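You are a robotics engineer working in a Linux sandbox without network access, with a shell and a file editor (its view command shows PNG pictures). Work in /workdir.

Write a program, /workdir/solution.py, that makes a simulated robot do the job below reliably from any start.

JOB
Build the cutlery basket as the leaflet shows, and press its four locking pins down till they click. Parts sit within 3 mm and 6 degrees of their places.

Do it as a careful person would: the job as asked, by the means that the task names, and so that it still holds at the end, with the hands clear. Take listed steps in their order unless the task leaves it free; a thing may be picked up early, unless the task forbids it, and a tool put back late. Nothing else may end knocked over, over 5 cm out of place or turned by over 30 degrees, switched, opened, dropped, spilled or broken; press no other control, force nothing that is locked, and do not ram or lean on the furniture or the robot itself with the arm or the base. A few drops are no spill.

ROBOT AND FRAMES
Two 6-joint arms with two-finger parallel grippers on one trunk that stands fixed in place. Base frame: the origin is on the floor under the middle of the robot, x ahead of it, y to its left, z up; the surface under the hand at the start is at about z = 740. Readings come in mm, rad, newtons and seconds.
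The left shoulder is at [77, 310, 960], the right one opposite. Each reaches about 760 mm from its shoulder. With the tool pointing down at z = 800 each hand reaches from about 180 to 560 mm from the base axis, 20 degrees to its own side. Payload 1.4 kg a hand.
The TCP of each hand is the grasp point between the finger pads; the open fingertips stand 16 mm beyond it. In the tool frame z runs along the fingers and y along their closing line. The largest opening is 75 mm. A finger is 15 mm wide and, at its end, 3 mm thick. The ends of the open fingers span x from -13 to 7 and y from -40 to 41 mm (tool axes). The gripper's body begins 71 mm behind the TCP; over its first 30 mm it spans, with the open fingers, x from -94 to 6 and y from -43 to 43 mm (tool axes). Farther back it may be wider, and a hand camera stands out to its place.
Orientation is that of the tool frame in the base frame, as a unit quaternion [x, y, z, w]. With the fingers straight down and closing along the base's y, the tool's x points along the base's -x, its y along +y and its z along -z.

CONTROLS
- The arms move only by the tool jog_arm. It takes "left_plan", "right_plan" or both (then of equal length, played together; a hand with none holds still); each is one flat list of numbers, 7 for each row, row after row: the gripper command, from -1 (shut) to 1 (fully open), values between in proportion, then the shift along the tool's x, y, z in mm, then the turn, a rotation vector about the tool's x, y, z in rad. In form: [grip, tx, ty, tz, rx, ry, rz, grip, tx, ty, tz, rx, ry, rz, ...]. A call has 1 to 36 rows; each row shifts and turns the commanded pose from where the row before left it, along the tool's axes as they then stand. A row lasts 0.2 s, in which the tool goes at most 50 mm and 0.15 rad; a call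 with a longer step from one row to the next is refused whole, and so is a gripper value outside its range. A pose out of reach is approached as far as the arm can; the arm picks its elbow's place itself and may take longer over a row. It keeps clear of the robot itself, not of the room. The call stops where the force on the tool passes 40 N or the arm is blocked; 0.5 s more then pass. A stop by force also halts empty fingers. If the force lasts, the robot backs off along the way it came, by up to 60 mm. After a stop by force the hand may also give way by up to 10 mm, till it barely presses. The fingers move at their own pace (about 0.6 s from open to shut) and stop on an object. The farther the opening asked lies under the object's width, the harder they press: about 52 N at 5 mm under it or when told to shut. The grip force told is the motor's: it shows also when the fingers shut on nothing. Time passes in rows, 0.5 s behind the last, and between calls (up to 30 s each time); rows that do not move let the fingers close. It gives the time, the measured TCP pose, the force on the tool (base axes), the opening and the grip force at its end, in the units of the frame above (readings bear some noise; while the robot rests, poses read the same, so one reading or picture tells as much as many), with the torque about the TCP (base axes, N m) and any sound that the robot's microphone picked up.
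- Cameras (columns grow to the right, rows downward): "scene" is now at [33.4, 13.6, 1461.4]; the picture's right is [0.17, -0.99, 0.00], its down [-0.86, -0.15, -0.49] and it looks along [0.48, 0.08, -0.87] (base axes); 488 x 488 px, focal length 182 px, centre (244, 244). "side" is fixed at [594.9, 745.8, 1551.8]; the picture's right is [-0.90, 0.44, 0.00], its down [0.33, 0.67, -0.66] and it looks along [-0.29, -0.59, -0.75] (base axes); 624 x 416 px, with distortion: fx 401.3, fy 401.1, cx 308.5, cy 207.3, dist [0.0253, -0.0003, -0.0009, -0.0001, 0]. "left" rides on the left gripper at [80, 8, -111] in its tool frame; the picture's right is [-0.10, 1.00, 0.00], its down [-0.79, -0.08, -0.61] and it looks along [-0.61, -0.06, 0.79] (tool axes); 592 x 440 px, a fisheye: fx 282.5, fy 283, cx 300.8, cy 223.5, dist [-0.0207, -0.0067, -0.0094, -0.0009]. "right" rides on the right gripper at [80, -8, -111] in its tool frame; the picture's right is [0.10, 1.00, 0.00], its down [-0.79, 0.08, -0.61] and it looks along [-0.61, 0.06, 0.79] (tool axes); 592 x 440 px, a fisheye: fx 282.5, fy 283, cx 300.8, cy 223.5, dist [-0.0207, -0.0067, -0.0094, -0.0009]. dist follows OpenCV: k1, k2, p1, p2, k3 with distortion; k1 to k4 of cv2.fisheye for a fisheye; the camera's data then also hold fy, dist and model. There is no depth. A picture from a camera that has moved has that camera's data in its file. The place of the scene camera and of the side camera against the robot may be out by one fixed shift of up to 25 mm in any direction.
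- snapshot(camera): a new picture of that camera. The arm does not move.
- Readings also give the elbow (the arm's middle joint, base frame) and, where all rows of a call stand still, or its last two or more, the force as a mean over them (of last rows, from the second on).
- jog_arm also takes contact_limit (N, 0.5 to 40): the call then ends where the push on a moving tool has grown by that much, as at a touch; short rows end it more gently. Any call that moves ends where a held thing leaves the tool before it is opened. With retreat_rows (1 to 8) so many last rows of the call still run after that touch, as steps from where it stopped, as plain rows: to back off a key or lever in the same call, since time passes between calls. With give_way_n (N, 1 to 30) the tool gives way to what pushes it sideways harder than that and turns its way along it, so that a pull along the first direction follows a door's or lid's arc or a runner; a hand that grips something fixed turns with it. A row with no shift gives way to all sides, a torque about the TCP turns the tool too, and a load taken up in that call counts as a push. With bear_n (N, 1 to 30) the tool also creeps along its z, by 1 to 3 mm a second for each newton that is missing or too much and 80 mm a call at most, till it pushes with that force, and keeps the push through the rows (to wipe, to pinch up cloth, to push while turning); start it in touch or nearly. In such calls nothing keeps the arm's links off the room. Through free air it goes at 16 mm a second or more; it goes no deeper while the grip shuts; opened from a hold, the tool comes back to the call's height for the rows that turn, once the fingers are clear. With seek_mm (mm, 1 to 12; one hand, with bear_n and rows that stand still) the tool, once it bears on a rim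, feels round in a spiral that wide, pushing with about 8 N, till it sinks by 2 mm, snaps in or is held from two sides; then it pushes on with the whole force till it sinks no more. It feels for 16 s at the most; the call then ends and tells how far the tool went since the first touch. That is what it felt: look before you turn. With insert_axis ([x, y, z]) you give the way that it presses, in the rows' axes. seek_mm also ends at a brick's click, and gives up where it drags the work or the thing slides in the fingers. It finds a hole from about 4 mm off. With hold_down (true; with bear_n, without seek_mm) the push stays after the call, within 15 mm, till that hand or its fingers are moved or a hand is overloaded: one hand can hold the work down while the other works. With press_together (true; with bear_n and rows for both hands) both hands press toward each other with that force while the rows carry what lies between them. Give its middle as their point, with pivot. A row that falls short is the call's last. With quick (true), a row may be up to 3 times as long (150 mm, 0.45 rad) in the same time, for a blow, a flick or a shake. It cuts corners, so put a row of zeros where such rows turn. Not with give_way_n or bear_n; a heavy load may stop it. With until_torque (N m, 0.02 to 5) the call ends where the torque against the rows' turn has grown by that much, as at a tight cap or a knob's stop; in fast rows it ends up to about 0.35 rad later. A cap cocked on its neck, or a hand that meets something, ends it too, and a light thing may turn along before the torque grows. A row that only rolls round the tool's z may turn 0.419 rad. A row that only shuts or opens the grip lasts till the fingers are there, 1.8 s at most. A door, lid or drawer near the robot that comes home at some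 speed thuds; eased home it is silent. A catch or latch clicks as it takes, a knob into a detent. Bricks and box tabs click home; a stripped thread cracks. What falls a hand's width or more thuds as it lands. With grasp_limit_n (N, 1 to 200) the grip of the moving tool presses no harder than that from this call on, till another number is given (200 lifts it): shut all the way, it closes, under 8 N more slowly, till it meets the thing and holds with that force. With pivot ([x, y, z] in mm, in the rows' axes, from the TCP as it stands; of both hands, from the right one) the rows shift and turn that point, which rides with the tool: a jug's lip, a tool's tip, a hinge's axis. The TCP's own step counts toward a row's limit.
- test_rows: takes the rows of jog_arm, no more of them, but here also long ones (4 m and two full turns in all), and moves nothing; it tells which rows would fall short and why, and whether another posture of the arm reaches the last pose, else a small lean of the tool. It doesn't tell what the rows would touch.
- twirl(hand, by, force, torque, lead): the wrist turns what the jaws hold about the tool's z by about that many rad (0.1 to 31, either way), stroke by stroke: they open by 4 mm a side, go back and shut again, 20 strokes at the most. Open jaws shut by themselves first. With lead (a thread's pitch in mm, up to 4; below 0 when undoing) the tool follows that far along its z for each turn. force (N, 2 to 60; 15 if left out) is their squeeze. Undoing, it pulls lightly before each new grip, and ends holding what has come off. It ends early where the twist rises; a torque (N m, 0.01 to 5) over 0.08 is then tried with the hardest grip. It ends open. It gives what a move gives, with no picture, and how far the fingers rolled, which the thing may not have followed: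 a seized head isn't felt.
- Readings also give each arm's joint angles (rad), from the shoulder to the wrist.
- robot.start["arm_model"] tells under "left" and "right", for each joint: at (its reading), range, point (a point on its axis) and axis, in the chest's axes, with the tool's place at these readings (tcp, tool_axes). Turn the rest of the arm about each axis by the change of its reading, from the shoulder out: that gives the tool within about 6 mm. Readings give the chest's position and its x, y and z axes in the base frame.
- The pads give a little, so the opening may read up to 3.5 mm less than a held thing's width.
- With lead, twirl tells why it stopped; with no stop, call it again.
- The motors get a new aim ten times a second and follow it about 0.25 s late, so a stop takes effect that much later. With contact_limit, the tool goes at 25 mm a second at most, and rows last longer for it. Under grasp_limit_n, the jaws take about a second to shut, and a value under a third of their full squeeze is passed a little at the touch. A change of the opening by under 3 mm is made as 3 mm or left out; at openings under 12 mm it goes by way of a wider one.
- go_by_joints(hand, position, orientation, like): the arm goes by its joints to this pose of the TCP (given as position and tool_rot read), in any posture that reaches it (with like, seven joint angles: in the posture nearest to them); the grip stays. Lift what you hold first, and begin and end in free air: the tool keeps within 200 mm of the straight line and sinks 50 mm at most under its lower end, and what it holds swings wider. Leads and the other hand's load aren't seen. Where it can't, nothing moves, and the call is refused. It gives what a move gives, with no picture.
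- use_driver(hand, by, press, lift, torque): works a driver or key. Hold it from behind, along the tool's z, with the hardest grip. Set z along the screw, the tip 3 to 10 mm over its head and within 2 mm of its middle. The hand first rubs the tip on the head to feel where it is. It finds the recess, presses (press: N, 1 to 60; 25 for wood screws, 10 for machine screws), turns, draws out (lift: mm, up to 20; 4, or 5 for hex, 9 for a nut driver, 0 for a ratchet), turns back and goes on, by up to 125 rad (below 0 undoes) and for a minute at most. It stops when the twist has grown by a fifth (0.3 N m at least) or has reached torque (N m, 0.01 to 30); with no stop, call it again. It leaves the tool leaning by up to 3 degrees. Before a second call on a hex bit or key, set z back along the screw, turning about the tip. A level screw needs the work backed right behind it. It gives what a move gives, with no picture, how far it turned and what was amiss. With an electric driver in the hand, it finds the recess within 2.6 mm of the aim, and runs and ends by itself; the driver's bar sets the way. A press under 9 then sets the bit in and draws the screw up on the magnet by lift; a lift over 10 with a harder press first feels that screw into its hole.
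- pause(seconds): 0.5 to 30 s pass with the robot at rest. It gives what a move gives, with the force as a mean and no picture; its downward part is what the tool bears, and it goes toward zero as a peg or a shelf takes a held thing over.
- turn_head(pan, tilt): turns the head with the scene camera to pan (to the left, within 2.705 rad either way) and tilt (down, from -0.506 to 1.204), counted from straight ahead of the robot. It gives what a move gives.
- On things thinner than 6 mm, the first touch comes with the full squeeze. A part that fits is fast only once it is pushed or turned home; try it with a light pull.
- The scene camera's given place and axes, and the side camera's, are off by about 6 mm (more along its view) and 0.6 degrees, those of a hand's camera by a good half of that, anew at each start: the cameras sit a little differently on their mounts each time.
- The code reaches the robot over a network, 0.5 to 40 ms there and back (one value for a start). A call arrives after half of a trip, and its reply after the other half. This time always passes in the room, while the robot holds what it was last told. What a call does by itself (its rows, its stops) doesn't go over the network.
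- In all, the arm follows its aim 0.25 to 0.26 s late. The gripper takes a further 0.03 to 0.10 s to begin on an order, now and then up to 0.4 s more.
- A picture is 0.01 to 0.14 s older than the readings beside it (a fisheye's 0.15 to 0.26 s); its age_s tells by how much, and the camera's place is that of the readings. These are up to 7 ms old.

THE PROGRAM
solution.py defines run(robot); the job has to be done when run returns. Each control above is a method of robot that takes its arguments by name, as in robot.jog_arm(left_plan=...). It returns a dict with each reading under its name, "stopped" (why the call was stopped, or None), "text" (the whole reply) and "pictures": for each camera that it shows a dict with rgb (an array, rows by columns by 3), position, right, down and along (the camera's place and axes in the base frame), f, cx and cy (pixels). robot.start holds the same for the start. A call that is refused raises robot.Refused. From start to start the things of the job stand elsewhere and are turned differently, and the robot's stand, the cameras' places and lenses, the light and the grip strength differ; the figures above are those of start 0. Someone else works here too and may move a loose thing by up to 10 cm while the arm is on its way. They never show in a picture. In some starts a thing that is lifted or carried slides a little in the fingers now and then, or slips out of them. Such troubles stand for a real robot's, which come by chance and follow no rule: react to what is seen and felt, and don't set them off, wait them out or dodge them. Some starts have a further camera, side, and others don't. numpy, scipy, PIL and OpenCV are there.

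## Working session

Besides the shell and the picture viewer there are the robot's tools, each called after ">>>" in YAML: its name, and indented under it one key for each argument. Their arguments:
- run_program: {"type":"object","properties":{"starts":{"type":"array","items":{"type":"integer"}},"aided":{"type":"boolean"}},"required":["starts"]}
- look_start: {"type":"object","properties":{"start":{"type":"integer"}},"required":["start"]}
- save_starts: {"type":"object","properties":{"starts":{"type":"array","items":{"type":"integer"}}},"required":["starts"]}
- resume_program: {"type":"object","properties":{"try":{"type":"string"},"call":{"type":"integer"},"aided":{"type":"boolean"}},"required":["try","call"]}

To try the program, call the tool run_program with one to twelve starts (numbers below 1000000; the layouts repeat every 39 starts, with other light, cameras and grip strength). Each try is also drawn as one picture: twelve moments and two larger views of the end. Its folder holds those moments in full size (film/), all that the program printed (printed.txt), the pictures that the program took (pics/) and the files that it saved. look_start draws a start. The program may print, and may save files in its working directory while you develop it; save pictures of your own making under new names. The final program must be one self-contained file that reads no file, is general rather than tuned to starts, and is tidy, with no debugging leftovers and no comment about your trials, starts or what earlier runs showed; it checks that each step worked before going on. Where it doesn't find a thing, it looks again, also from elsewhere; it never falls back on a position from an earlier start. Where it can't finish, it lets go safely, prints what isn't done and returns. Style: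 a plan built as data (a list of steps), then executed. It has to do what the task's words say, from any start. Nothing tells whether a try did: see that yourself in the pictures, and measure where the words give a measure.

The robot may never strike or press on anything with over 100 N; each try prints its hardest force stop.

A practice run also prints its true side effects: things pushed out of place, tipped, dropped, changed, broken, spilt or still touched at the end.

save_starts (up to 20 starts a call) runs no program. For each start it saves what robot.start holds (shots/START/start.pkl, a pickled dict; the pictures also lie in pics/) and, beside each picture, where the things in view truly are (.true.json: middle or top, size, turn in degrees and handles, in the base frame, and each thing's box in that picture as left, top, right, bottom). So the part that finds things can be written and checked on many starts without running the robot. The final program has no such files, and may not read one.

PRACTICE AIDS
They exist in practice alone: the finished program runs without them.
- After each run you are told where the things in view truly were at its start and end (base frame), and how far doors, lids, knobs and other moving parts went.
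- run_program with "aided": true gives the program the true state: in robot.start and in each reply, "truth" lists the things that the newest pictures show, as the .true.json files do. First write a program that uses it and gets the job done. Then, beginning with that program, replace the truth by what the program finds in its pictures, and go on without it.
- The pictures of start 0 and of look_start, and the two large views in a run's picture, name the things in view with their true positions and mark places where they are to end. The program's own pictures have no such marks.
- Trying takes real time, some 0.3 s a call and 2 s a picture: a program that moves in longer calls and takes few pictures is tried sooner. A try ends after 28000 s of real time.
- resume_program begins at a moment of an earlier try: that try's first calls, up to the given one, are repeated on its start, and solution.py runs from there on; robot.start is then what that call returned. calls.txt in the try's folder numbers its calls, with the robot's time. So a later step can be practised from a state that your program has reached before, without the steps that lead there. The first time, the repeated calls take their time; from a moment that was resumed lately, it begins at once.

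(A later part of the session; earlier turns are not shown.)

```bash
cd /workdir; wc -l src/*; cat src/a_base.py src/b_models.py
```

```text
   199 src/a_base.py
   274 src/b_models.py
   205 src/c_view.py
   313 src/d_world.py
   292 src/e_find.py
   147 src/f_arm.py
   112 src/g_plan.py
   186 src/h_grips.py
   343 src/i_work.py
   360 src/j_job.py
  2431 total
"""Builds the cutlery basket: dividers, corner posts, top rail and locking pins.

The arms' readings are only roughly true, so everything is measured with the hand
cameras.  A Kalman filter holds the poses of all things, of the parts in the fingers and
the errors of both arms, and fits the things' edges to every picture.  Lengths are in mm.
"""
import contextlib
import itertools
from dataclasses import dataclass

import cv2
import numpy as np
from scipy.spatial.transform import Rotation

TABLE = 740.0
X, Y, Z = np.eye(3)
DEG = np.pi / 180


class Trouble(Exception):
    """A step did not work out."""


# ---------------------------------------------------------------- poses

def rot(vector):
    vector = np.array(vector, float)
    return Rotation.from_rotvec(vector.reshape(-1, 3)).as_matrix().reshape(vector.shape + (3,))


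def rotvec(matrix):
    return Rotation.from_matrix(np.array(matrix)).as_rotvec()


def frame(axes=np.eye(3), origin=(0, 0, 0)):
    axes, origin = np.asarray(axes, float), np.asarray(origin, float)
    pose = np.zeros(np.broadcast_shapes(axes.shape[:-2], origin.shape[:-1]) + (4, 4))
    pose[..., :3, :3], pose[..., :3, 3], pose[..., 3, 3] = axes, origin, 1
    return pose


def at(x=0.0, y=0.0, z=0.0, yaw=0.0):
    return frame(rot(Z * yaw), (x, y, z))


def turned(vector):
    return frame(rot(vector))


def moved(pose, step):
    return frame(origin=step) @ pose


def inverse(pose):
    return np.linalg.inv(pose)


def apply(pose, points):
    return np.asarray(points, float) @ np.swapaxes(pose[..., :3, :3], -1, -2) + (
        pose[..., None, :3, 3] if pose.ndim > 2 else pose[:3, 3])


def yaw_of(pose):
    return np.arctan2(pose[1, 0], pose[0, 0])


def wrap(angle, period=2 * np.pi):
    return (angle + period / 2) % period - period / 2


def norm(vectors):
    return np.linalg.norm(vectors, axis=-1)


def unit(vectors):
    vectors = np.asarray(vectors, float)
    return vectors / (norm(vectors)[..., None] + 1e-12)


def dot(a, b):
    return (a * b).sum(-1)


def angle_between(a, b):
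    return np.arccos(np.clip(dot(unit(a), unit(b)), -1, 1))


def along(axis, origin=(0, 0, 0)):
    """Frames whose z is the given axis."""
    axis = unit(axis)
    side = unit(np.cross(np.where(abs(axis[..., 2:]) > 0.9, -X, Z), axis))
    return frame(np.stack([np.cross(side, axis), side, axis], -1), origin)


def adjoint(pose):
    """Turns a small motion in a frame's own axes into one about the base's origin."""
    axes = pose[..., :3, :3]
    return np.block([[axes, np.cross(pose[..., :3, 3:], axes, axis=-2)], [0 * axes, axes]])


def between(a, b, shares):
    shares = np.asarray(shares, float)[:, None]
    turn = rotvec(a[:3, :3].T @ b[:3, :3])
    return frame(a[:3, :3] @ rot(shares * turn), a[:3, 3] + shares * (b[:3, 3] - a[:3, 3]))


def combos(*lists):
    return np.array(list(itertools.product(*lists)), float)


# ---------------------------------------------------------------- kinematics

MIRROR = np.diag([1.0, -1.0, 1.0, 1.0])
SHOULDER = np.array([60.0, -300.0, 960.1])
SHOULDER_OUT, UPPER_ARM, WRIST, HAND, TCP_OFFSET = 20.0, 264.0, 74.0, 166.3, 44.0
FOREARM, FOREARM_BEND = np.hypot(245, 60), np.arctan2(60, 245)
JOINT_LOW = np.array([-2.583, -1.536, 0.40, -1.536, 0.035, -2.059])
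JOINT_HIGH = np.array([3.019, 2.059, 3.054, 1.536, 3.107, 2.059])


def sided(side, pose):
    """The left arm is the mirror image of the right one."""
    return MIRROR @ pose @ MIRROR if side == "left" else pose


def wrist_axes(swing, pitch, lean):
    out = np.stack([np.cos(swing), np.sin(swing), 0 * swing], -1)
    across = np.cross(Z, out)
    ahead = np.sin(pitch)[..., None] * out + np.cos(pitch)[..., None] * Z
    hinge = np.cross(across, ahead)
    sin, cos = np.sin(lean)[..., None], np.cos(lean)[..., None]
    return out, across, ahead, np.stack([hinge, sin * across - cos * ahead, sin * ahead + cos * across], -1)


def chain(side, q):
    """The tool's pose, and a point and the axis of each joint."""
    q = np.moveaxis(np.asarray(q, float), -1, 0)
    out, across, ahead, axes = wrist_axes(q[0], q[1] + q[2] + q[3], q[4])

    def link(length, angle):
        return length * (np.sin(angle)[..., None] * out + np.cos(angle)[..., None] * Z)

    shoulder = SHOULDER + SHOULDER_OUT * out
    elbow = shoulder + link(UPPER_ARM, q[1])
    wrist = elbow + link(FOREARM, q[1] + q[2] - FOREARM_BEND)
    centre = wrist + WRIST * ahead
    tool = axes @ rot(q[5][..., None] * Z)
    pose = frame(tool, centre + HAND * tool[..., 2] + TCP_OFFSET * tool[..., 0])
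    points = np.stack([SHOULDER + 0 * out, shoulder, elbow, wrist, centre, centre], -2)
    hinges = np.stack([Z + 0 * out, across, across, across, axes[..., 0], axes[..., 2]], -2)
    if side == "left":
        points, hinges = points * [1, -1, 1], hinges * [-1, 1, -1]
    return sided(side, pose), points, hinges


def forward(side, q):
    return chain(side, q)[0]


def joint_motions(side, q):
    """The motion about the base's origin that each joint gives (6 by 6)."""
    _, points, hinges = chain(side, q)
    return np.concatenate([np.cross(points, hinges), hinges], -1).swapaxes(-1, -2)


def solve_joints(side, pose):
    """Joint angles for tool poses, and how far (rad) they keep from the joints' ends."""
    pose = sided(side, pose)
    tool_x, tool_z = pose[..., :3, 0], pose[..., :3, 2]
    centre = pose[..., :3, 3] - HAND * tool_z - TCP_OFFSET * tool_x - SHOULDER
    swing = np.arctan2(centre[..., 1], centre[..., 0])
    out = np.stack([np.cos(swing), np.sin(swing), 0 * swing], -1)
    pitch = np.arctan2(dot(tool_z, out), tool_z[..., 2]) % (2 * np.pi)
    lean = np.arccos(np.clip(dot(tool_z, np.cross(Z, out)), -1, 1))
    axes = wrist_axes(swing, pitch, lean)[3]
    roll = np.arctan2(dot(tool_x, axes[..., 1]), dot(tool_x, axes[..., 0]))
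    reach = dot(centre, out) - SHOULDER_OUT - WRIST * np.sin(pitch)
    rise = centre[..., 2] - WRIST * np.cos(pitch)
    cos = (reach ** 2 + rise ** 2 - UPPER_ARM ** 2 - FOREARM ** 2) / (2 * UPPER_ARM * FOREARM)
    bend = np.arccos(np.clip(cos, -1, 1))
    lift = np.arctan2(reach, rise) - np.arctan2(FOREARM * np.sin(bend), UPPER_ARM + FOREARM * np.cos(bend))
    elbow = bend + FOREARM_BEND
    q = np.stack([swing, lift, elbow, pitch - lift - elbow, lean, roll], -1)
    return q, np.minimum(q - JOINT_LOW, JOINT_HIGH - q).min(-1) - np.maximum(cos - 1, 0)


def gravity_loads(side, q):
    """The weight's torque on each joint, in rough units (kg m)."""
    pose, points, hinges = chain(side, q)
    elbow, wrist, centre = (points[..., i, :] for i in (2, 3, 4))
    masses = [(2, 1.3, (points[..., 1, :] + elbow) / 2), (3, 1.0, (elbow + wrist) / 2), (4, 0.45, (wrist + centre) / 2),
              (6, 0.8, centre + 60 * pose[..., :3, 2] + 8 * pose[..., :3, 0])]
    loads = np.zeros(np.shape(q))
    for joints, mass, place in masses:
        torque = dot(np.cross(place[..., None, :] - points, -Z), hinges)
        loads[..., :joints] += mass / 1000 * torque[..., :joints]
    return loads


# ---------------------------------------------------------------- the things' shapes

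BLUE, YELLOW, RED, WHITE, GREY, STEEL, DARK = range(7)

BASKET_HALF, BASKET_HIGH, FLOOR = np.array([140.0, 105.0]), 70.0, 4.0
WALL, RIBBED_WALL = 6.0, 8.7
CORNERS = combos((-126, 126), (-91, 91))
LONG_SLOTS, SHORT_SLOTS = (-33.2, 33.2), (-67.25, 0.0, 67.25)
DIVIDER_HIGH, DIVIDER_THICK = 76.0, 4.0
RAIL_HIGH, RAIL_BAR = 14.0, 15.5
POST_LONG, POST_RADIUS, SPIGOT_RADIUS, BORE_RADIUS = 71.0, 11.4, 7.5, 4.0
SPIGOT = 12.5
SHOULDER_AT = POST_LONG / 2 - SPIGOT
PIN_LONG, PIN_RADIUS, HEAD_RADIUS, HEAD_HIGH = 98.0, 3.5, 11.8, 15.5
TRAY_HALF, TRAY_FLOOR, TRAY_RIM = np.array([170.4, 135.5]), 4.0, 11.0
RACK_HALF, RACK_HOLES = 93.7, (-75.0, -25.0, 25.0, 75.0)
POST_RACK_Y, POST_RACK_HIGH, PIN_RACK_Y, PIN_RACK_HIGH = 27.5, 21.0, -27.0, 44.0
CLIP_ROWS = (-90.0, -45.0, 0.0, 45.0, 90.0)
LEAFLET_WIDE, LEAFLET_HIGH, LEAFLET_LEAN = 420.0, 297.0, 30 * DEG


class Shape:
    """Boxes and upright cylinders that fill a thing, and points on its edges.

    An edge point holds its place, its tangent, the normals of the two faces that meet
    there, its colour, and whether it also shows where it is no outline (the first face
    is then the brighter one)."""

    def __init__(self, colour):
        self.colour = colour
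        self.solids = np.zeros((0, 8))
        self.edges = np.zeros((0, 14))
        self.barrels = []

    def solid(self, low, high, round_=False, colour=None):
        low, high = np.minimum(low, high), np.maximum(low, high)
        row = [*(low + high) / 2, *(high - low) / 2, round_, self.colour if colour is None else colour]
        self.solids = np.vstack([self.solids, row])

    def _add(self, places, tangents, first, second, colour, crease):
        columns = np.broadcast_arrays(places, tangents, first, second)
        tags = np.tile([self.colour if colour is None else colour, crease], (len(places), 1))
        self.edges = np.vstack([self.edges, np.hstack([*columns, tags])])

    def line(self, a, b, first, second, step=5.0, colour=None, crease=False):
        a, b = np.array(a, float), np.array(b, float)
        count = max(1, round(norm(b - a) / step))
        shares = (np.arange(count) + 0.5)[:, None] / count
        self._add(a + shares * (b - a), unit(b - a), first, second, colour, crease)

    def ring(self, centre, radius, first=Z, hole=False, count=16, colour=None, crease=False):
        angles = np.arange(count) * 2 * np.pi / count
        out = np.stack([np.cos(angles), np.sin(angles), 0 * angles], -1)
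        self._add(centre + radius * out, np.cross(Z, out), first, -out if hole else out, colour, crease)

    def oblong(self, centre, half, first=Z, hole=False, cut=(5, 5), **look):
        for sign, (out, run, k) in itertools.product((-1, 1), ((X, Y, 0), (Y, X, 1))):
            middle, reach = centre + sign * half[k] * out, (half[1 - k] - cut[k]) * run
            self.line(middle - reach, middle + reach, first, out * (-sign if hole else sign), **look)

    def barrel(self, low, high, radius, xy=(0, 0), colour=None, step=4.0, fill=True):
        colour = self.colour if colour is None else colour
        count = max(1, round((high - low - 2) / step))
        heights = low + 1 + (np.arange(count) + 0.5) / count * (high - low - 2)
        self.barrels += [(*xy, z, radius, colour) for z in heights]
        if fill:
            self.solid((xy[0] - radius, xy[1] - radius, low), (xy[0] + radius, xy[1] + radius, high), True, colour)

    def balls(self):
        """Balls (x, y, z, radius) that roughly fill the shape."""
        balls = []
        for row in self.solids:
            radius = row[3:6].min()
            spans = [np.linspace(-half, half, 1 + int(np.ceil(half / 11))) for half in row[3:6] - radius]
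            balls += [(*place, radius) for place in row[:3] + combos(*spans)]
        return np.array(balls)

    def outline(self, eye):
        """The edge points that show from a place, each with the way out of its face."""
        place, tangent, first, second = (self.edges[:, i:i + 3] for i in (0, 3, 6, 9))
        sight = unit(eye - place)
        a, b = dot(first, sight), dot(second, sight)
        crease = self.edges[:, 13] > 0
        shows = np.where(crease, a > 0.12, (a * b < 0) | ((np.minimum(a, b) < 0.03) & (np.maximum(a, b) > 0)))
        out = np.where((a > b)[:, None] | crease[:, None], second, first)
        rows = np.hstack([place, tangent, out, self.edges[:, 12:13], (crease & (b > 0))[:, None]])[shows]
        if self.barrels:
            barrels = np.array(self.barrels)
            away = (eye - barrels[:, :3]) * [1, 1, 0]
            cos = np.minimum(barrels[:, 3] / (norm(away) + 1e-9), 1)[:, None]
            for sign in (-1, 1):
                out = cos * unit(away) + sign * np.sqrt(1 - cos ** 2) * np.cross(Z, unit(away))
                sides = np.hstack([barrels[:, :3] + barrels[:, 3:4] * out, Z + 0 * out, out, barrels[:, 4:], 0 * cos])
                rows = np.vstack([rows, sides[cos[:, 0] < 0.9]])
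        return rows


def frame_shape(high, wall):
    """What basket and rail share: four walls, and corner blocks with a hole in each."""
    shape = Shape(BLUE)
    x, y = BASKET_HALF
    for sign in (-1, 1):
        shape.solid((-112, sign * (y - wall), 0), (112, sign * y, high))
        shape.solid((sign * (x - wall), -77, 0), (sign * x, 77, high))
    shape.oblong(high * Z, BASKET_HALF, crease=True)
    shape.oblong(high * Z, BASKET_HALF - wall, hole=True, cut=(30 - wall, 30 - wall), crease=True)
    for corner in CORNERS:
        sx, sy = np.sign(corner)
        shape.solid((*corner - 14, 0), (*corner + 14, high))
        shape.ring((*corner, high), 7.45, hole=True, crease=True)
        shape.line((sx * 112, sy * 81, high), (sx * 112, sy * (y - wall - 1), high), Z, -sx * X, 4, crease=True)
        shape.line((sx * 116, sy * 77, high), (sx * (x - wall - 1), sy * 77, high), Z, -sy * Y, 4, crease=True)
    return shape


def basket_shape():
    shape = frame_shape(BASKET_HIGH, WALL)
    shape.solid((*-BASKET_HALF, 0), (*BASKET_HALF, FLOOR))
    shape.oblong(0.7 * Z, BASKET_HALF - 0.5, -Z, step=10)
    for corner in CORNERS:
        shape.barrel(0, BASKET_HIGH, 5, np.sign(corner) * (BASKET_HALF - 5), step=6, fill=False)
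    return shape


def divider_shape(length, colour, notches):
    shape = Shape(colour)
    half, thick = length / 2, DIVIDER_THICK / 2
    shape.solid((-half, -thick, 0), (half, thick, DIVIDER_HIGH))
    ends = [-half, *(x + side * 5 for x in notches for side in (-1, 1)), half]
    for sign in (-1, 1):
        for a, b in zip(ends[::2], ends[1::2]):
            shape.line((a + 2, sign * thick, DIVIDER_HIGH), (b - 2, sign * thick, DIVIDER_HIGH), Z, sign * Y, 6)
        shape.line((-half + 4, sign * thick, 0), (half - 4, sign * thick, 0), -Z, sign * Y, 10)
        for end in (-1, 1):
            shape.line((end * half, sign * thick, 4), (end * half, sign * thick, DIVIDER_HIGH - 2), end * X, sign * Y, 4)
        shape.line((sign * half, -1.2, DIVIDER_HIGH), (sign * half, 1.2, DIVIDER_HIGH), Z, sign * X, 0.6)
    return shape


def post_shape():
    """The origin is at the middle."""
    shape = Shape(GREY)
    end = POST_LONG / 2
    shape.barrel(-SHOULDER_AT, SHOULDER_AT, POST_RADIUS, step=3)
    shape.solid((-SPIGOT_RADIUS, -SPIGOT_RADIUS, 1 - end), (SPIGOT_RADIUS, SPIGOT_RADIUS, end - 1), True)
    for sign in (-1, 1):
        shape.barrel(*sorted((sign * SHOULDER_AT, sign * (end - 2))), SPIGOT_RADIUS, step=2.5, fill=False)
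        shape.ring(sign * SHOULDER_AT * Z, POST_RADIUS, sign * Z, count=20)
        shape.ring(sign * (end - 1) * Z, SPIGOT_RADIUS - 0.6, sign * Z)
        shape.ring(sign * end * Z, BORE_RADIUS, sign * Z, hole=True, count=12, crease=True)
    return shape


def pin_shape():
    """The origin is at the tip."""
    shape = Shape(RED)
    neck = PIN_LONG - HEAD_HIGH
    shape.barrel(2, neck, PIN_RADIUS, colour=STEEL, step=3)
    shape.barrel(neck, PIN_LONG - 2, HEAD_RADIUS, step=2.5)
    shape.ring(neck * Z, HEAD_RADIUS, -Z, count=28)
    shape.ring((PIN_LONG - 2) * Z, HEAD_RADIUS, count=28)
    shape.ring(0.7 * Z, PIN_RADIUS - 0.7, -Z, count=12, colour=STEEL)
    return shape


def tray_shape(racks):
    shape = Shape(DARK)
    x, y = TRAY_HALF
    shape.solid((-x, -y, 0), (x, y, TRAY_FLOOR))
    for sign in (-1, 1):
        shape.solid((-x, sign * (y - 4), 0), (x, sign * y, TRAY_RIM))
        shape.solid((sign * (x - 4), -y, 0), (sign * x, y, TRAY_RIM))
    shape.oblong(TRAY_RIM * Z, TRAY_HALF, cut=(20, 20), step=12)
    for y, half, high, hole in racks:
        shape.solid((-RACK_HALF, y - half, 0), (RACK_HALF, y + half, high), colour=WHITE)
        shape.oblong(np.array([0, y, high]), (RACK_HALF, half), colour=WHITE, crease=True)
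        for x in RACK_HOLES:
            shape.ring((x, y, high), hole, hole=True, count=12, colour=WHITE, crease=True)
    return shape


def leaflet_shape():
    """The origin is at the middle of the lower edge; z runs up the sheet, x into it."""
    shape = Shape(WHITE)
    half = LEAFLET_WIDE / 2
    shape.solid((0, -half, 0), (30, half, LEAFLET_HIGH))
    for z, out in ((0, -Z), (LEAFLET_HIGH, Z)):
        shape.line((0, -half, z), (0, half, z), -X, out, 8, crease=True)
    for sign in (-1, 1):
        shape.line((0, sign * half, 0), (0, sign * half, LEAFLET_HIGH), -X, sign * Y, 8, crease=True)
    return shape


SHAPES = {
    "basket": basket_shape(),
    "rail": frame_shape(RAIL_HIGH, RAIL_BAR),
    "long divider": divider_shape(266, YELLOW, SHORT_SLOTS),
    "short divider": divider_shape(196, WHITE, ()),
    "post": post_shape(),
    "pin": pin_shape(),
    "rail tray": tray_shape([(POST_RACK_Y, 18.3, POST_RACK_HIGH, 8.4), (PIN_RACK_Y, 15.6, PIN_RACK_HIGH, 4.9)]),
    "divider tray": tray_shape([]),
    "leaflet": leaflet_shape(),
}

# The right hand's fingers in tool axes, y counting outward from the pad: the back's outline, and the pad's far edge.
FINGER_BACKS = {-1: [(6.4, 0, 14.2), (7.8, 2.1, 12), (7.7, 5.05, -4.7), (8, 6.7, -14.6), (7.5, 22.3, -51.4), (5.3, 23.95, -62)],
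                1: [(5.8, 0, 15.3), (8.1, 1.2, 11.35), (8, 4.35, -6.2), (8.2, 5.85, -15), (8.2, 22.7, -55.5), (8, 22.9, -62.4)]}
FINGER_PADS = {-1: [(-17.3, 0.5, 4.4), (-37, 1.5, -20.5)], 1: [(-17.6, 0.4, 4.4), (-44, 1.3, -30)]}


def finger_lines(side, opening):
    for sign in (-1, 1):
        way = sign if side == "right" else -sign
        yield way, *(np.array(line[sign]) * [1, way, 1] + way * opening / 2 * Y for line in (FINGER_BACKS, FINGER_PADS))


def fingers_shape(side, opening):
    shape = Shape(DARK)
    to_camera = unit(X - Z)
    for way, back, pad in finger_lines(side, opening):
        shape.line(back[0], back[1], to_camera, Z, 1.0, crease=True)
        for a, b in zip(back[1:], back[2:]):
            shape.line(a, b, to_camera, way * Y, 2.5, crease=True)
        if opening > 18:
            shape.line(*pad, to_camera, -way * Y, 3.0, crease=True)
    return shape


def rod_shape(radius, low, high):
    shape = Shape(DARK)
    shape.barrel(low, high, radius)
    return shape


def stand_shape():
    """The plate that carries both arms, their feet, and the head's mast with room to spare."""
    shape = Shape(DARK)
    shape.solid((-60, -450, 838), (195, 450, 896))
    for y in (-300, 300):
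        shape.barrel(896, 1000, 50, (SHOULDER[0], y))
    shape.barrel(896, 1600, 75, (-35, 0))
    return shape


# A finger in slices along the tool's z: the slice's place, its far edge and its thickness.
FINGER_SLICES = ((13.8, -11, 3.6), (5, -22, 6), (-5, -35, 9), (-16, -50, 12.5), (-29, -68, 17), (-44, -86, 21), (-60, -97, 24))
STAND, UPPER_ARM_ROD, FOREARM_ROD, WRIST_MOTOR = stand_shape(), rod_shape(42, 0, 300), rod_shape(52, -40, 260), rod_shape(38, -30, 98)


def gripper_shape(side, opening):
    shape = Shape(DARK)
    for (z, far, thick), way in itertools.product(FINGER_SLICES, (-1, 1)):
        shape.solid((far, way * opening / 2, min(z + 7, 16)), (8, way * (opening / 2 + thick), z - 7))
    shape.solid((-94, -48, -101), (8, 48, -64))
    shape.barrel(-280, -101, 33, (-TCP_OFFSET, 0))
    y = 9 if side == "left" else -9
    shape.solid((-20, y - 9, -138), (75, y + 9, -118))
    shape.solid((70, y - 15, -140), (107, y + 15, -103))
    return shape


def gripper_balls(side, opening):
    """Balls that cover the fingers closely and the rest with some room to spare."""
    fingers = [(x, way * (opening + thick) / 2, z, thick / 2 + 0.4) for z, far, thick in FINGER_SLICES for way in (-1, 1)
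               for x in np.linspace(far + thick / 2, 7.5 - thick / 2, 6)]
    camera = 9 if side == "left" else -9
    body = [(x, y, -80, 14) for x, y in combos(np.linspace(-86, -2, 5), np.linspace(-36, 36, 4))]
    body += [(x, y, -98, 22) for x, y in combos((-76, -12), (-26, 0, 26))]
    body += [(-TCP_OFFSET, 0, z, 42) for z in (-120, -170)] + [(x, camera, -128, 20) for x in (10, 35, 60)]
    horns = [(-91, way * (opening / 2 + y), -53, 4) for way in (-1, 1) for y in (3, 12, 21)]
    return np.array(fingers + horns + body + [(88, camera, -121, 28)])
```

```bash
cd /workdir; cat src/c_view.py src/d_world.py
```

```text
# ---------------------------------------------------------------- pictures

def nudged(pose, step):
    return pose @ frame(rot(step[3:]), step[:3])


def root_of(cov):
    values, vectors = np.linalg.eigh(cov)
    return vectors * np.sqrt(np.maximum(values, 1e-14))


def tint(rgb, colour):
    """How much pixels have of a colour."""
    red, green, blue = rgb[..., 0], rgb[..., 1], rgb[..., 2]
    if colour == BLUE:
        return blue - red
    if colour == YELLOW:
        return (red + green) / 2 - blue
    if colour == RED:
        return red - green
    return rgb.min(-1) if colour == WHITE else -rgb.max(-1)


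class Solids:
    """Boxes and cylinders, each with its pose."""

    def __init__(self, placed):
        placed = [(shape.solids, pose) for shape, pose in placed]
        self.rows = np.vstack([np.zeros((0, 8))] + [rows for rows, _ in placed])
        self.axes = np.vstack([np.zeros((0, 3, 3))] + [np.tile(pose[:3, :3], (len(rows), 1, 1)) for rows, pose in placed])
        self.centres = np.vstack([np.zeros((0, 3))] + [apply(pose, rows[:, :3]) for rows, pose in placed])
        self.halves, self.round = self.rows[:, 3:6], self.rows[:, 6] > 0

    def near(self, place, reach):
        """Those of the solids that come so near to a place."""
        some, keep = Solids([]), norm(np.maximum(abs(self._local(place)) - self.halves, 0)) < reach
        vars(some).update({name: values[keep] for name, values in vars(self).items()})
        return some

    def _local(self, points):
        flat = points.reshape(-1, 3) @ self.axes.transpose(1, 0, 2).reshape(3, -1)
        return flat.reshape(points.shape[:-1] + self.centres.shape) - np.einsum("si,sij->sj", self.centres, self.axes)

    def hide(self, eye, points, margin=0.0):
        """Which points lie behind a solid."""
        start = self._local(eye)
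        way = self._local(points) - start + 1e-9
        halves = self.halves + margin
        first, second = (-halves - start) / way, (halves - start) / way
        enter, leave = np.minimum(first, second).max(-1), np.maximum(first, second).min(-1)
        square = dot(way[..., :2], way[..., :2])
        middle = -dot(start[..., :2], way[..., :2]) / square
        spread = middle ** 2 - (dot(start[..., :2], start[..., :2]) - halves[:, 0] ** 2) / square
        spread = np.sign(spread) * np.sqrt(abs(spread))
        enter = np.where(self.round, np.maximum(enter, middle - spread), enter)
        leave = np.where(self.round, np.minimum(leave, middle + spread), leave)
        return ((enter < leave) & (leave > 0) & (enter < 1)).any(-1)

    def distance(self, points):
        """How far points are from the nearest solid."""
        x, y, z = np.moveaxis(abs(self._local(points)).astype(np.float32), -1, 0)
        a, b, c = self.halves.T.astype(np.float32)
        x, y, z = np.sqrt(x * x + self.round * y * y) - a, np.where(self.round, -a, y - b), z - c
        outside = np.sqrt(np.maximum(x, 0) ** 2 + np.maximum(y, 0) ** 2 + np.maximum(z, 0) ** 2)
        return (outside + np.minimum(np.maximum(np.maximum(x, y), z), 0)).min(-1, initial=1e3)


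@dataclass
class Fit:
    """A shape fitted to a picture: the step from the guess, and what the edges tell of it."""
    step: np.ndarray
    weight: np.ndarray
    pull: np.ndarray
    points: int = 0
    support: float = 0.0
    used: bool = False

    @property
    def leap(self):
        return norm(self.step[:3]) / 2 + 100 * norm(self.step[3:5])


def merit(fits):
    """How well some fits bear out a guess, from 0 to 1; a few edge points prove little."""
    return sum(fit.points * fit.support for fit in fits) / (20 + sum(fit.points for fit in fits))


class View:
    """A picture from a hand's fisheye camera."""
    STEP = 0.5

    def __init__(self, picture):
        self.rgb = cv2.GaussianBlur(np.asarray(picture["rgb"], np.float32), (0, 0), 0.6)
        self.focal = np.array([picture["f"], picture["fy"]])
        self.centre = np.array([picture["cx"], picture["cy"]])
        self.dist = picture["dist"]
        axes = rot(rotvec(np.transpose([picture["right"], picture["down"], picture["along"]])))
        self.pose = self.told_pose = frame(axes, picture["position"])
        self.hand, self.opening = None, 0.0
        rows, columns = np.indices(self.rgb.shape[:2])
        self.lens = (np.hypot(columns - self.centre[0], rows - self.centre[1]) < 277).astype(np.float32)
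        self.lens[:2] = self.lens[-2:] = self.lens[:, :2] = self.lens[:, -2:] = 0
        self.free = self.lens

    def project(self, points):
        """Pixels of points that are given in the camera's frame."""
        radius = np.hypot(points[..., 0], points[..., 1]) + 1e-9
        angle = np.minimum(np.arctan2(radius, points[..., 2]), 1.25)
        bent = angle * np.polyval([*self.dist[::-1], 1], angle * angle)
        return self.centre + self.focal * points[..., :2] * (bent / radius)[..., None]

    def pixels(self, points):
        return self.project(apply(inverse(self.pose), points))

    @staticmethod
    def sample(image, pixels):
        flat = pixels.reshape(-1, 2).astype(np.float32)
        padded = np.vstack([flat, np.zeros((-len(flat) % 256 or 256, 2), np.float32)]).reshape(-1, 256, 2)
        values = cv2.remap(image, padded, None, cv2.INTER_LINEAR)
        return values.reshape((-1,) + image.shape[2:])[:len(flat)].reshape(pixels.shape[:-1] + image.shape[2:])

    def outline(self, shape, pose, others, mask):
        """A shape's edge points in sight: pixel, normal, pixels per step of the pose, and their rows."""
        eye = self.pose[:3, 3]
        local = inverse(pose) @ self.pose
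        rows = shape.outline(local[:3, 3])
        place, tangent, out = rows[:, :3], rows[:, 3:6], rows[:, 6:9]
        sight = unit(local[:3, 3] - place)
        across = np.cross(sight, tangent)
        steep = norm(across) > 0.2
        across = unit(across) * np.sign(dot(across, out))[:, None]
        pixel, ahead, aside = (self.project(apply(inverse(local), p)) for p in (place, place + tangent / 4, place + across / 4))
        normal = unit((ahead - pixel)[:, ::-1] * [1, -1])
        gain = 4 * dot(aside - pixel, normal)
        normal *= np.sign(gain)[:, None]
        keep = steep & (self.sample(mask, pixel) > 0.99)
        probe = apply(pose, place + 0.4 * across + 1.5 * sight)
        keep[keep] = ~Solids([(shape, pose)]).hide(eye, probe[keep], -0.1)
        keep[keep] = ~others.hide(eye, probe[keep], 0.6)
        slopes = abs(gain)[:, None] * np.hstack([across, np.cross(place, across)])
        return pixel[keep], normal[keep], slopes[keep], rows[keep]

    def edges_near(self, pixel, normal, colours, reach, mask):
        """For each offset along the normals, the nearest edge of the right look and its strength."""
        offsets = np.arange(-reach - 2, reach + 2.1, self.STEP)
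        places = pixel[:, None] + offsets[:, None] * normal[:, None]
        rgb = self.sample(self.rgb, places)
        contrast = np.zeros((len(pixel), len(offsets) - 6))
        slope = np.zeros_like(contrast)
        for colour in np.unique(colours):
            mine = colours == colour
            line = rgb[mine]
            inside, outside = line[:, :-6], line[:, 6:]
            if colour in (GREY, STEEL):
                slope[mine] = norm(line[:, 2:-4] - line[:, 4:-2])
                plain = np.clip((0.42 - np.ptp(inside, axis=-1) / (inside.max(-1) + 20)) / 0.12, 0, 1)
                contrast[mine] = 2.4 * slope[mine] * plain / (np.maximum(inside, outside).mean(-1) + 25)
            else:
                amount = tint(line, colour)
                slope[mine] = amount[:, 2:-4] - amount[:, 4:-2]
                level = np.maximum(abs(amount[:, :-6]), abs(amount[:, 6:]))
                coloured = np.clip(amount[:, :-6] / (inside.max(-1) + 15) / 0.15 - 1, 0, 1) if colour < WHITE else 1
                contrast[mine] = 2 * slope[mine] * coloured / (level + 25)
        left, middle, right = slope[:, :-2], slope[:, 1:-1], slope[:, 2:]
        strength = np.clip((contrast[:, 1:-1] - 0.07) / 0.2, 0, 1)
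        peak = (middle >= left) & (middle > right) & (strength > 0) & (self.sample(mask, places[:, 4:-4]) > 0.99)
        place = offsets[4:-4] + self.STEP * (right - left) / (2 * np.maximum(2 * middle - left - right, 1e-6))
        index = np.arange(peak.shape[1])
        before = np.maximum.accumulate(np.where(peak, index, -999), axis=1)
        after = np.minimum.accumulate(np.where(peak, index, 999)[:, ::-1], axis=1)[:, ::-1]
        nearest = np.clip(np.where(index - before < after - index, before, after), 0, index[-1])
        return np.take_along_axis(place * peak, nearest, 1), np.take_along_axis(strength * peak, nearest, 1)

    def fit(self, shape, pose, cov, others, mask=None):
        """Fits a shape's edges, starting from a pose that is known as well as cov tells."""
        mask = self.free if mask is None else mask
        root, found, dice = root_of(cov), np.zeros(6), np.random.default_rng(0)
        for spread in (1.0, 0.25, 0.0):
            pixel, normal, slopes, rows = self.outline(shape, nudged(pose, root @ found), others, mask)
            if len(pixel) < 6:
                return Fit(np.zeros(6), np.zeros((6, 6)), np.zeros(6))
            gains = slopes @ root
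            doubt = spread * np.percentile(norm(gains), 80)
            reach = int(np.clip(3 * doubt + 3, 3, 50))
            places, strengths = self.edges_near(pixel, normal, rows[:, 9], reach, mask)
            tries = found + 1.3 * spread * dice.normal(size=(int(np.clip(10 * doubt, 1, 70)), 6))
            tries[0] = found
            products = (gains[:, :, None] * gains[:, None]).reshape(-1, 36)
            points = np.arange(len(pixel))
            worth = min(1.0, 60 / len(pixel))
            for blur in np.geomspace(max(1.2, 0.7 * doubt), 0.7, 9 if spread else 4):
                shifts = (tries - found) @ gains.T
                index = np.clip(np.rint((shifts + reach) / self.STEP).astype(int), 0, places.shape[1] - 1)
                edge = places[points, index]
                near = strengths[points, index] * np.exp(-0.5 * ((edge - shifts) / (1.3 * blur)) ** 2)
                weights = near * worth / blur ** 2
                pulls = (weights * (edge + gains @ found)) @ gains
                tries = np.linalg.solve((weights @ products).reshape(-1, 6, 6) + np.eye(6), pulls[..., None])[..., 0]
            best = np.argmax(worth * near.sum(1) - 0.4 * dot(tries, tries))
            guess, found = root @ found, tries[best]
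        weights = weights[best]
        return Fit(root @ found, slopes.T @ (weights[:, None] * slopes), (weights * (edge[best] + slopes @ guess)) @ slopes,
                   len(pixel), near[best].mean())


# ---------------------------------------------------------------- the filter

# How far an arm may be out: the joints' zeros, their sag under weight, the arm's foot and the tool's
# place; then the rest, which changes slowly with posture, and the gears' play, which changes fast.
ARM_DOUBT = np.array([[0.008, 0.01, 0.006, 0.037, 0.022, 0.04], [0, 0.007, 0.005, 0.1, 0.2, 0],
                      [8.5, 2, 1, 0.005, 0.012, 0.001], [0.7, 0.5, 3.5, 0.001, 0.002, 0.005],
                      [0.7, 0.7, 0.5, 0.003, 0.0035, 0.002], [0.0024, 0.0006, 0.0006, 0.001, 0.001, 0.001]])
DRIFT_TRAVEL, PLAY_TRAVEL = 0.6, 0.015
MOUNT_DOUBT = np.array([2.2, 2.2, 3.8, 0.005, 0.005, 0.005])
EDGE_DOUBT = np.diag(np.repeat([0.15, 0.0007], 3) ** 2)
MIDDLE = np.array([400.0, 0.0, 750.0])


def doubts(level, height, tilt, yaw):
    return np.array([level, level, height, tilt, tilt, yaw])


def corrected(pose, error):
    return frame(rot(error[..., 3:]) @ pose[..., :3, :3], pose[..., :3, 3] + error[..., :3])


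SEAT_DOUBT = doubts(0.5, 0.7, 0.012, 0.003)


class Thing:
    """Its pose is given in the base frame or, while a hand holds it, in that tool's frame."""

    def __init__(self, kind, pose, index, base):
        self.kind, self.shape, self.own_pose, self.index = kind, SHAPES[kind], pose, index
        self.base, self.hand, self.fit = base, None, None
        self.lost, self.locked, self.haunts, self.misses = False, False, [], []

    @property
    def pose(self):
        return self.hand.tool() @ self.own_pose if self.hand else self.own_pose

    @property
    def place(self):
        return self.pose[:3, 3]

    @property
    def root(self):
        return self.base.root if self.base else self

    @property
    def missing(self):
        return self.lost or self.root.lost

    def rides_on(self, other):
        return self is other or (self.base is not None and self.base.rides_on(other))


class Hand:
    """What is known of an arm: its readings, and how far the truth lies from them."""

    def __init__(self, side, world, start):
        self.side, self.world, self.outward = side, world, 1 if side == "left" else -1
        self.errors = np.zeros(ARM_DOUBT.size)
        self.index, self.mount_index = world.grow(ARM_DOUBT.ravel()), world.grow(MOUNT_DOUBT)
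        self.joints = np.delete(start[side + "_joint angles"], 2)
        self.read(start)
        self.mount = self.told_mount = inverse(self.read_pose) @ View(start["pictures"][side]).told_pose
        world.hands.append(self)
        slopes = np.zeros((3, len(world.cov)))
        slopes[:, self.index] = self.error_terms(np.array([0.3, 0.4, 1.5, 1.1, np.pi / 2, 0]))[:3]
        world.update(slopes, np.eye(3) / 3.5 ** 2, np.zeros(3))
        world.prior = world.cov.copy()

    def read(self, reply):
        pose = forward(self.side, np.delete(reply[self.side + "_joint angles"], 2))
        pose[:3, 3] = reply[self.side + "_position"]
        self._arrive(pose, max(0.0, reply[self.side + "_opening"]))

    def recall(self, view):
        """Takes the arm to be where it was when it took a picture."""
        self._arrive(view.told_pose @ inverse(self.told_mount), view.opening)
        view.pose = self.camera()

    def _arrive(self, pose, opening):
        joints = solve_joints(self.side, pose)[0]
        travel = abs(joints - self.joints)
        kept = np.exp(-np.concatenate([np.full(6, norm(travel) / DRIFT_TRAVEL), travel / PLAY_TRAVEL]))
        self.errors[-12:] *= kept
        self.world.fade(self.index[-12:], kept, ARM_DOUBT[-2:].ravel())
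        self.joints, self.opening, self.read_pose, self.terms = joints, opening, pose, self.error_terms(joints)

    def error_terms(self, joints):
        """The TCP's shift and the tool's turn that each of the arm's errors gives."""
        pose, motions = forward(self.side, joints), joint_motions(self.side, joints)
        here = frame(origin=pose[..., :3, 3])
        terms = [motions, motions * gravity_loads(self.side, joints)[..., None, :],
                 adjoint(frame(origin=MIDDLE)), adjoint(pose), adjoint(here), motions]
        return adjoint(inverse(here)) @ np.concatenate(np.broadcast_arrays(*terms), -1)

    def tool(self):
        return corrected(self.read_pose, self.terms @ self.errors)

    def tool_at(self, joints):
        return corrected(forward(self.side, joints), self.error_terms(joints) @ self.errors)

    def joints_for(self, pose):
        """What the joints will read when the tool is truly at a pose, and how far that is from their ends."""
        joints, margin = solve_joints(self.side, corrected(pose, -self.terms @ self.errors))
        for _ in range(2):
            joints, margin = solve_joints(self.side, corrected(pose, -self.error_terms(joints) @ self.errors))
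        return joints, margin

    def parts(self):
        """The shapes that make up the arm, with their poses."""
        _, (_, shoulder, elbow, wrist, centre, _), hinges = chain(self.side, self.joints)
        return [(gripper_shape(self.side, self.opening), self.tool()), (UPPER_ARM_ROD, along(elbow - shoulder, shoulder)),
                (FOREARM_ROD, along(elbow - wrist, wrist + 20 * Z)), (WRIST_MOTOR, along(self.outward * hinges[4], centre))]

    def camera(self):
        return self.tool() @ self.mount

    def motion(self, of_camera=False):
        """How the tool or the camera moves with the filter's state."""
        motion = np.zeros((6, len(self.world.cov)))
        motion[:, self.index] = adjoint(frame(origin=self.tool()[:3, 3])) @ self.terms
        if of_camera:
            motion[:, self.mount_index] = adjoint(self.camera())
        return motion

    def mask(self, view):
        """The part of a picture that the gripper leaves free."""
        covered = np.zeros(view.lens.shape, np.uint8)
        for way, back, pad in finger_lines(self.side, self.opening):
            corners = np.vstack([back, pad[0] + 2.2 * (pad[1] - pad[0]), pad[0], back[0] - 19 * X])
            outline = view.project(apply(inverse(self.mount), corners))
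            cv2.fillPoly(covered, [np.rint(outline).astype(np.int32)], 1)
            covered[int(outline[len(back) - 1, 1]):, 105:495] = 1
        return view.lens * (cv2.dilate(covered, np.ones((7, 7), np.uint8)) == 0)


class World:
    """The poses of all things and the arms' errors, with their joint covariance."""

    def __init__(self):
        self.cov = self.prior = np.zeros((0, 0))
        self.things, self.hands = [], []
        self.fixtures = [(STAND, np.eye(4))]
        self.daring = 0

    def forget(self):
        self.things, self.cov = [], self.prior.copy()
        for hand in self.hands:
            hand.errors, hand.mount = 0 * hand.errors, hand.told_mount

    def mistrust(self):
        """Allows that what was learnt of the arms is partly wrong."""
        self.cov[:len(self.prior), :len(self.prior)] += 0.04 * self.prior

    def grow(self, sigmas):
        index = len(self.cov) + np.arange(len(sigmas))
        self.cov = np.pad(self.cov, (0, len(sigmas)))
        self.cov[index, index] = np.square(sigmas)
        return index

    def fade(self, index, kept, sigmas):
        self.cov[index] *= kept[:, None]
        self.cov[:, index] *= kept
        self.cov[index, index] += (1 - kept ** 2) * sigmas ** 2

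    def of(self, *kinds):
        return [thing for thing in self.things if thing.kind in kinds]

    def family(self, thing):
        """A thing and all that rests on it."""
        return [rider for rider in self.things if rider.rides_on(thing)]

    def placed(self, without=()):
        """The shapes and poses of all things and arms but those named, and those that are lost."""
        arms = [part for hand in self.hands if hand not in without for part in hand.parts()]
        return [(thing.shape, thing.pose) for thing in self.things if thing not in without and not thing.missing] + arms + self.fixtures

    def solids(self, without=()):
        return Solids(self.placed(without))

    def motion(self, thing):
        motion = thing.hand.motion() if thing.hand else np.zeros((6, len(self.cov)))
        motion[:, thing.index] = adjoint(thing.pose)
        return motion

    def _tie(self, thing, pose, motion, sigmas):
        """From now on the thing's error is that motion, and a doubt of its own."""
        link = np.eye(len(self.cov))
        link[thing.index] = np.linalg.solve(adjoint(pose), motion)
        self.cov = link @ self.cov @ link.T
        self.cov[thing.index, thing.index] += np.square(sigmas)

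    def add(self, kind, pose, sigmas, base=None):
        thing = Thing(kind, pose, self.grow(np.zeros(6)), base)
        self.things.append(thing)
        self.put(thing, pose, sigmas, base)
        return thing

    def put(self, thing, pose, sigmas, base=None):
        """Forgets where a thing was; it is now believed to be at this pose, resting on base."""
        change = pose @ inverse(thing.pose)
        self._tie(thing, pose, self.motion(base) if base else np.zeros((6, len(self.cov))), sigmas)
        thing.own_pose, thing.base, thing.hand = pose, base, None
        for rider in self.things:
            if rider.base is thing:
                self.put(rider, change @ rider.pose, SEAT_DOUBT, thing)

    def turn_over(self, thing, turn):
        """Gives a thing another of the frames in which it looks the same."""
        self._tie(thing, thing.pose @ turn, self.motion(thing), np.zeros(6))
        thing.own_pose = thing.own_pose @ turn

    def hand_over(self, thing, hand, sigmas, base=None):
        """A hand takes the thing, or with None lets go of it."""
        pose = thing.pose
        self._tie(thing, pose, self.motion(thing) - (hand.motion() if hand else 0), sigmas)
        thing.own_pose, thing.hand, thing.base = inverse(hand.tool()) @ pose if hand else pose, hand, base

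    def regrip(self, thing, pose, spread):
        """The held thing now has this pose in the tool, give or take spread times a unit error."""
        self.cov[thing.index], self.cov[:, thing.index] = 0, 0
        self.cov[np.ix_(thing.index, thing.index)] = spread @ spread.T
        thing.own_pose = pose

    def loosen(self, thing, sigmas, pivot=None):
        """The thing may have moved by so much in its own or a pivot's frame, with all that rests on it."""
        spread = np.zeros((len(self.cov), 6))
        for rider in self.family(thing):
            spread[rider.index] = adjoint(inverse(rider.pose) @ (thing.pose if pivot is None else pivot)) * sigmas
        self.cov += spread @ spread.T

    def doubt(self, thing, base, points):
        """The largest standard error in where points of a thing are against another, along x, y and z."""
        motion = self.motion(thing) - (self.motion(base) if base else 0)
        slopes = adjoint(frame(origin=-apply(thing.pose, points)))[:, :3] @ motion
        return np.sqrt(dot(slopes @ self.cov, slopes)).max(0)

    def update(self, slopes, weight, pull):
        """Takes in a measurement of slopes @ state, given by its normal equations."""
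        cross = self.cov @ slopes.T
        gain = cross @ np.linalg.inv(np.eye(len(pull)) + weight @ slopes @ cross)
        self.cov -= gain @ weight @ cross.T
        self.cov = (self.cov + self.cov.T) / 2
        step = gain @ pull
        for thing in self.things:
            thing.own_pose = nudged(thing.own_pose, step[thing.index])
        for hand in self.hands:
            hand.errors += step[hand.index]
            hand.mount = nudged(hand.mount, step[hand.mount_index])

    def match(self, view, shape, pose, motion, others, mask=None, least=0.35):
        """Fits a shape to a picture and, where enough of its edges show, learns from that."""
        view.pose = view.hand.camera()
        slopes = np.linalg.solve(adjoint(pose), motion - view.hand.motion(of_camera=True))
        fit = view.fit(shape, pose, slopes @ self.cov @ slopes.T + EDGE_DOUBT, others, mask)
        if fit.points >= 12 and fit.support > least + 2.5 / fit.points + 0.025 * min(fit.leap, 5):
            soften = np.linalg.inv(np.eye(6) + fit.weight @ EDGE_DOUBT * (1 + fit.leap ** 2))
            self.update(slopes, soften @ fit.weight, soften @ fit.pull)
            fit.used = True
        return fit

    def match_thing(self, view, thing, least=0.35):
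        return self.match(view, thing.shape, thing.pose, self.motion(thing), self.solids([thing, view.hand]), None, least)

    def backing(self, views, things):
        """How well pictures bear out some things; nothing is learnt from them."""
        fits = []
        for view in views:
            view.hand.recall(view)
            fits += [self.match_thing(view, thing, least=1) for thing in things]
        return merit(fits)

    def reconsider(self, view, root, sigmas, bar, pivot=None):
        """Takes a thing to have moved if its support is under the bar, and far better at a pose within these doubts."""
        view.pose, cov = view.hand.camera(), self.cov.copy()
        witnesses = [rider for rider in self.family(root) if rider is root or "divider" in rider.kind]
        thing = max(witnesses, key=lambda rider: len(
            view.outline(rider.shape, rider.pose, self.solids([rider, view.hand]), view.free)[0]))
        stayed = self.match_thing(view, thing, least=1)
        if stayed.support < bar:
            self.loosen(root, sigmas, pivot)
            strayed = self.match_thing(view, thing, least=1)
            if strayed.support > stayed.support + 0.12 and merit([strayed]) > max(merit([stayed]) + 0.1, 0.42):
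                return self.see(view, [thing])
        self.cov = cov

    def view_of(self, hand, picture):
        """A picture just taken; the fingers in it tell how the camera sits."""
        view = View(picture)
        view.hand, view.opening = hand, hand.opening
        hand.recall(view)
        held = Solids([(thing.shape, thing.pose) for thing in self.things if thing.hand is hand])
        self.match(view, fingers_shape(hand.side, hand.opening), hand.tool(), hand.motion(), held, view.lens, 0.45)
        view.free, view.pose = hand.mask(view), hand.camera()
        return view

    def see(self, view, things):
        view.hand.recall(view)
        for thing in things:
            for _ in range(3):
                thing.fit = self.match_thing(view, thing)
                if not thing.fit.used or thing.fit.leap < 3:
                    break
        view.pose = view.hand.camera()

    def study(self, views, things):
        """Learns from several pictures, beginning with those that show the first of the things best."""
        views = list(views)
        while views:
            best = max(views, key=lambda view: self.backing([view], things[:1]))
            views.remove(best)
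            self.see(best, things)
```

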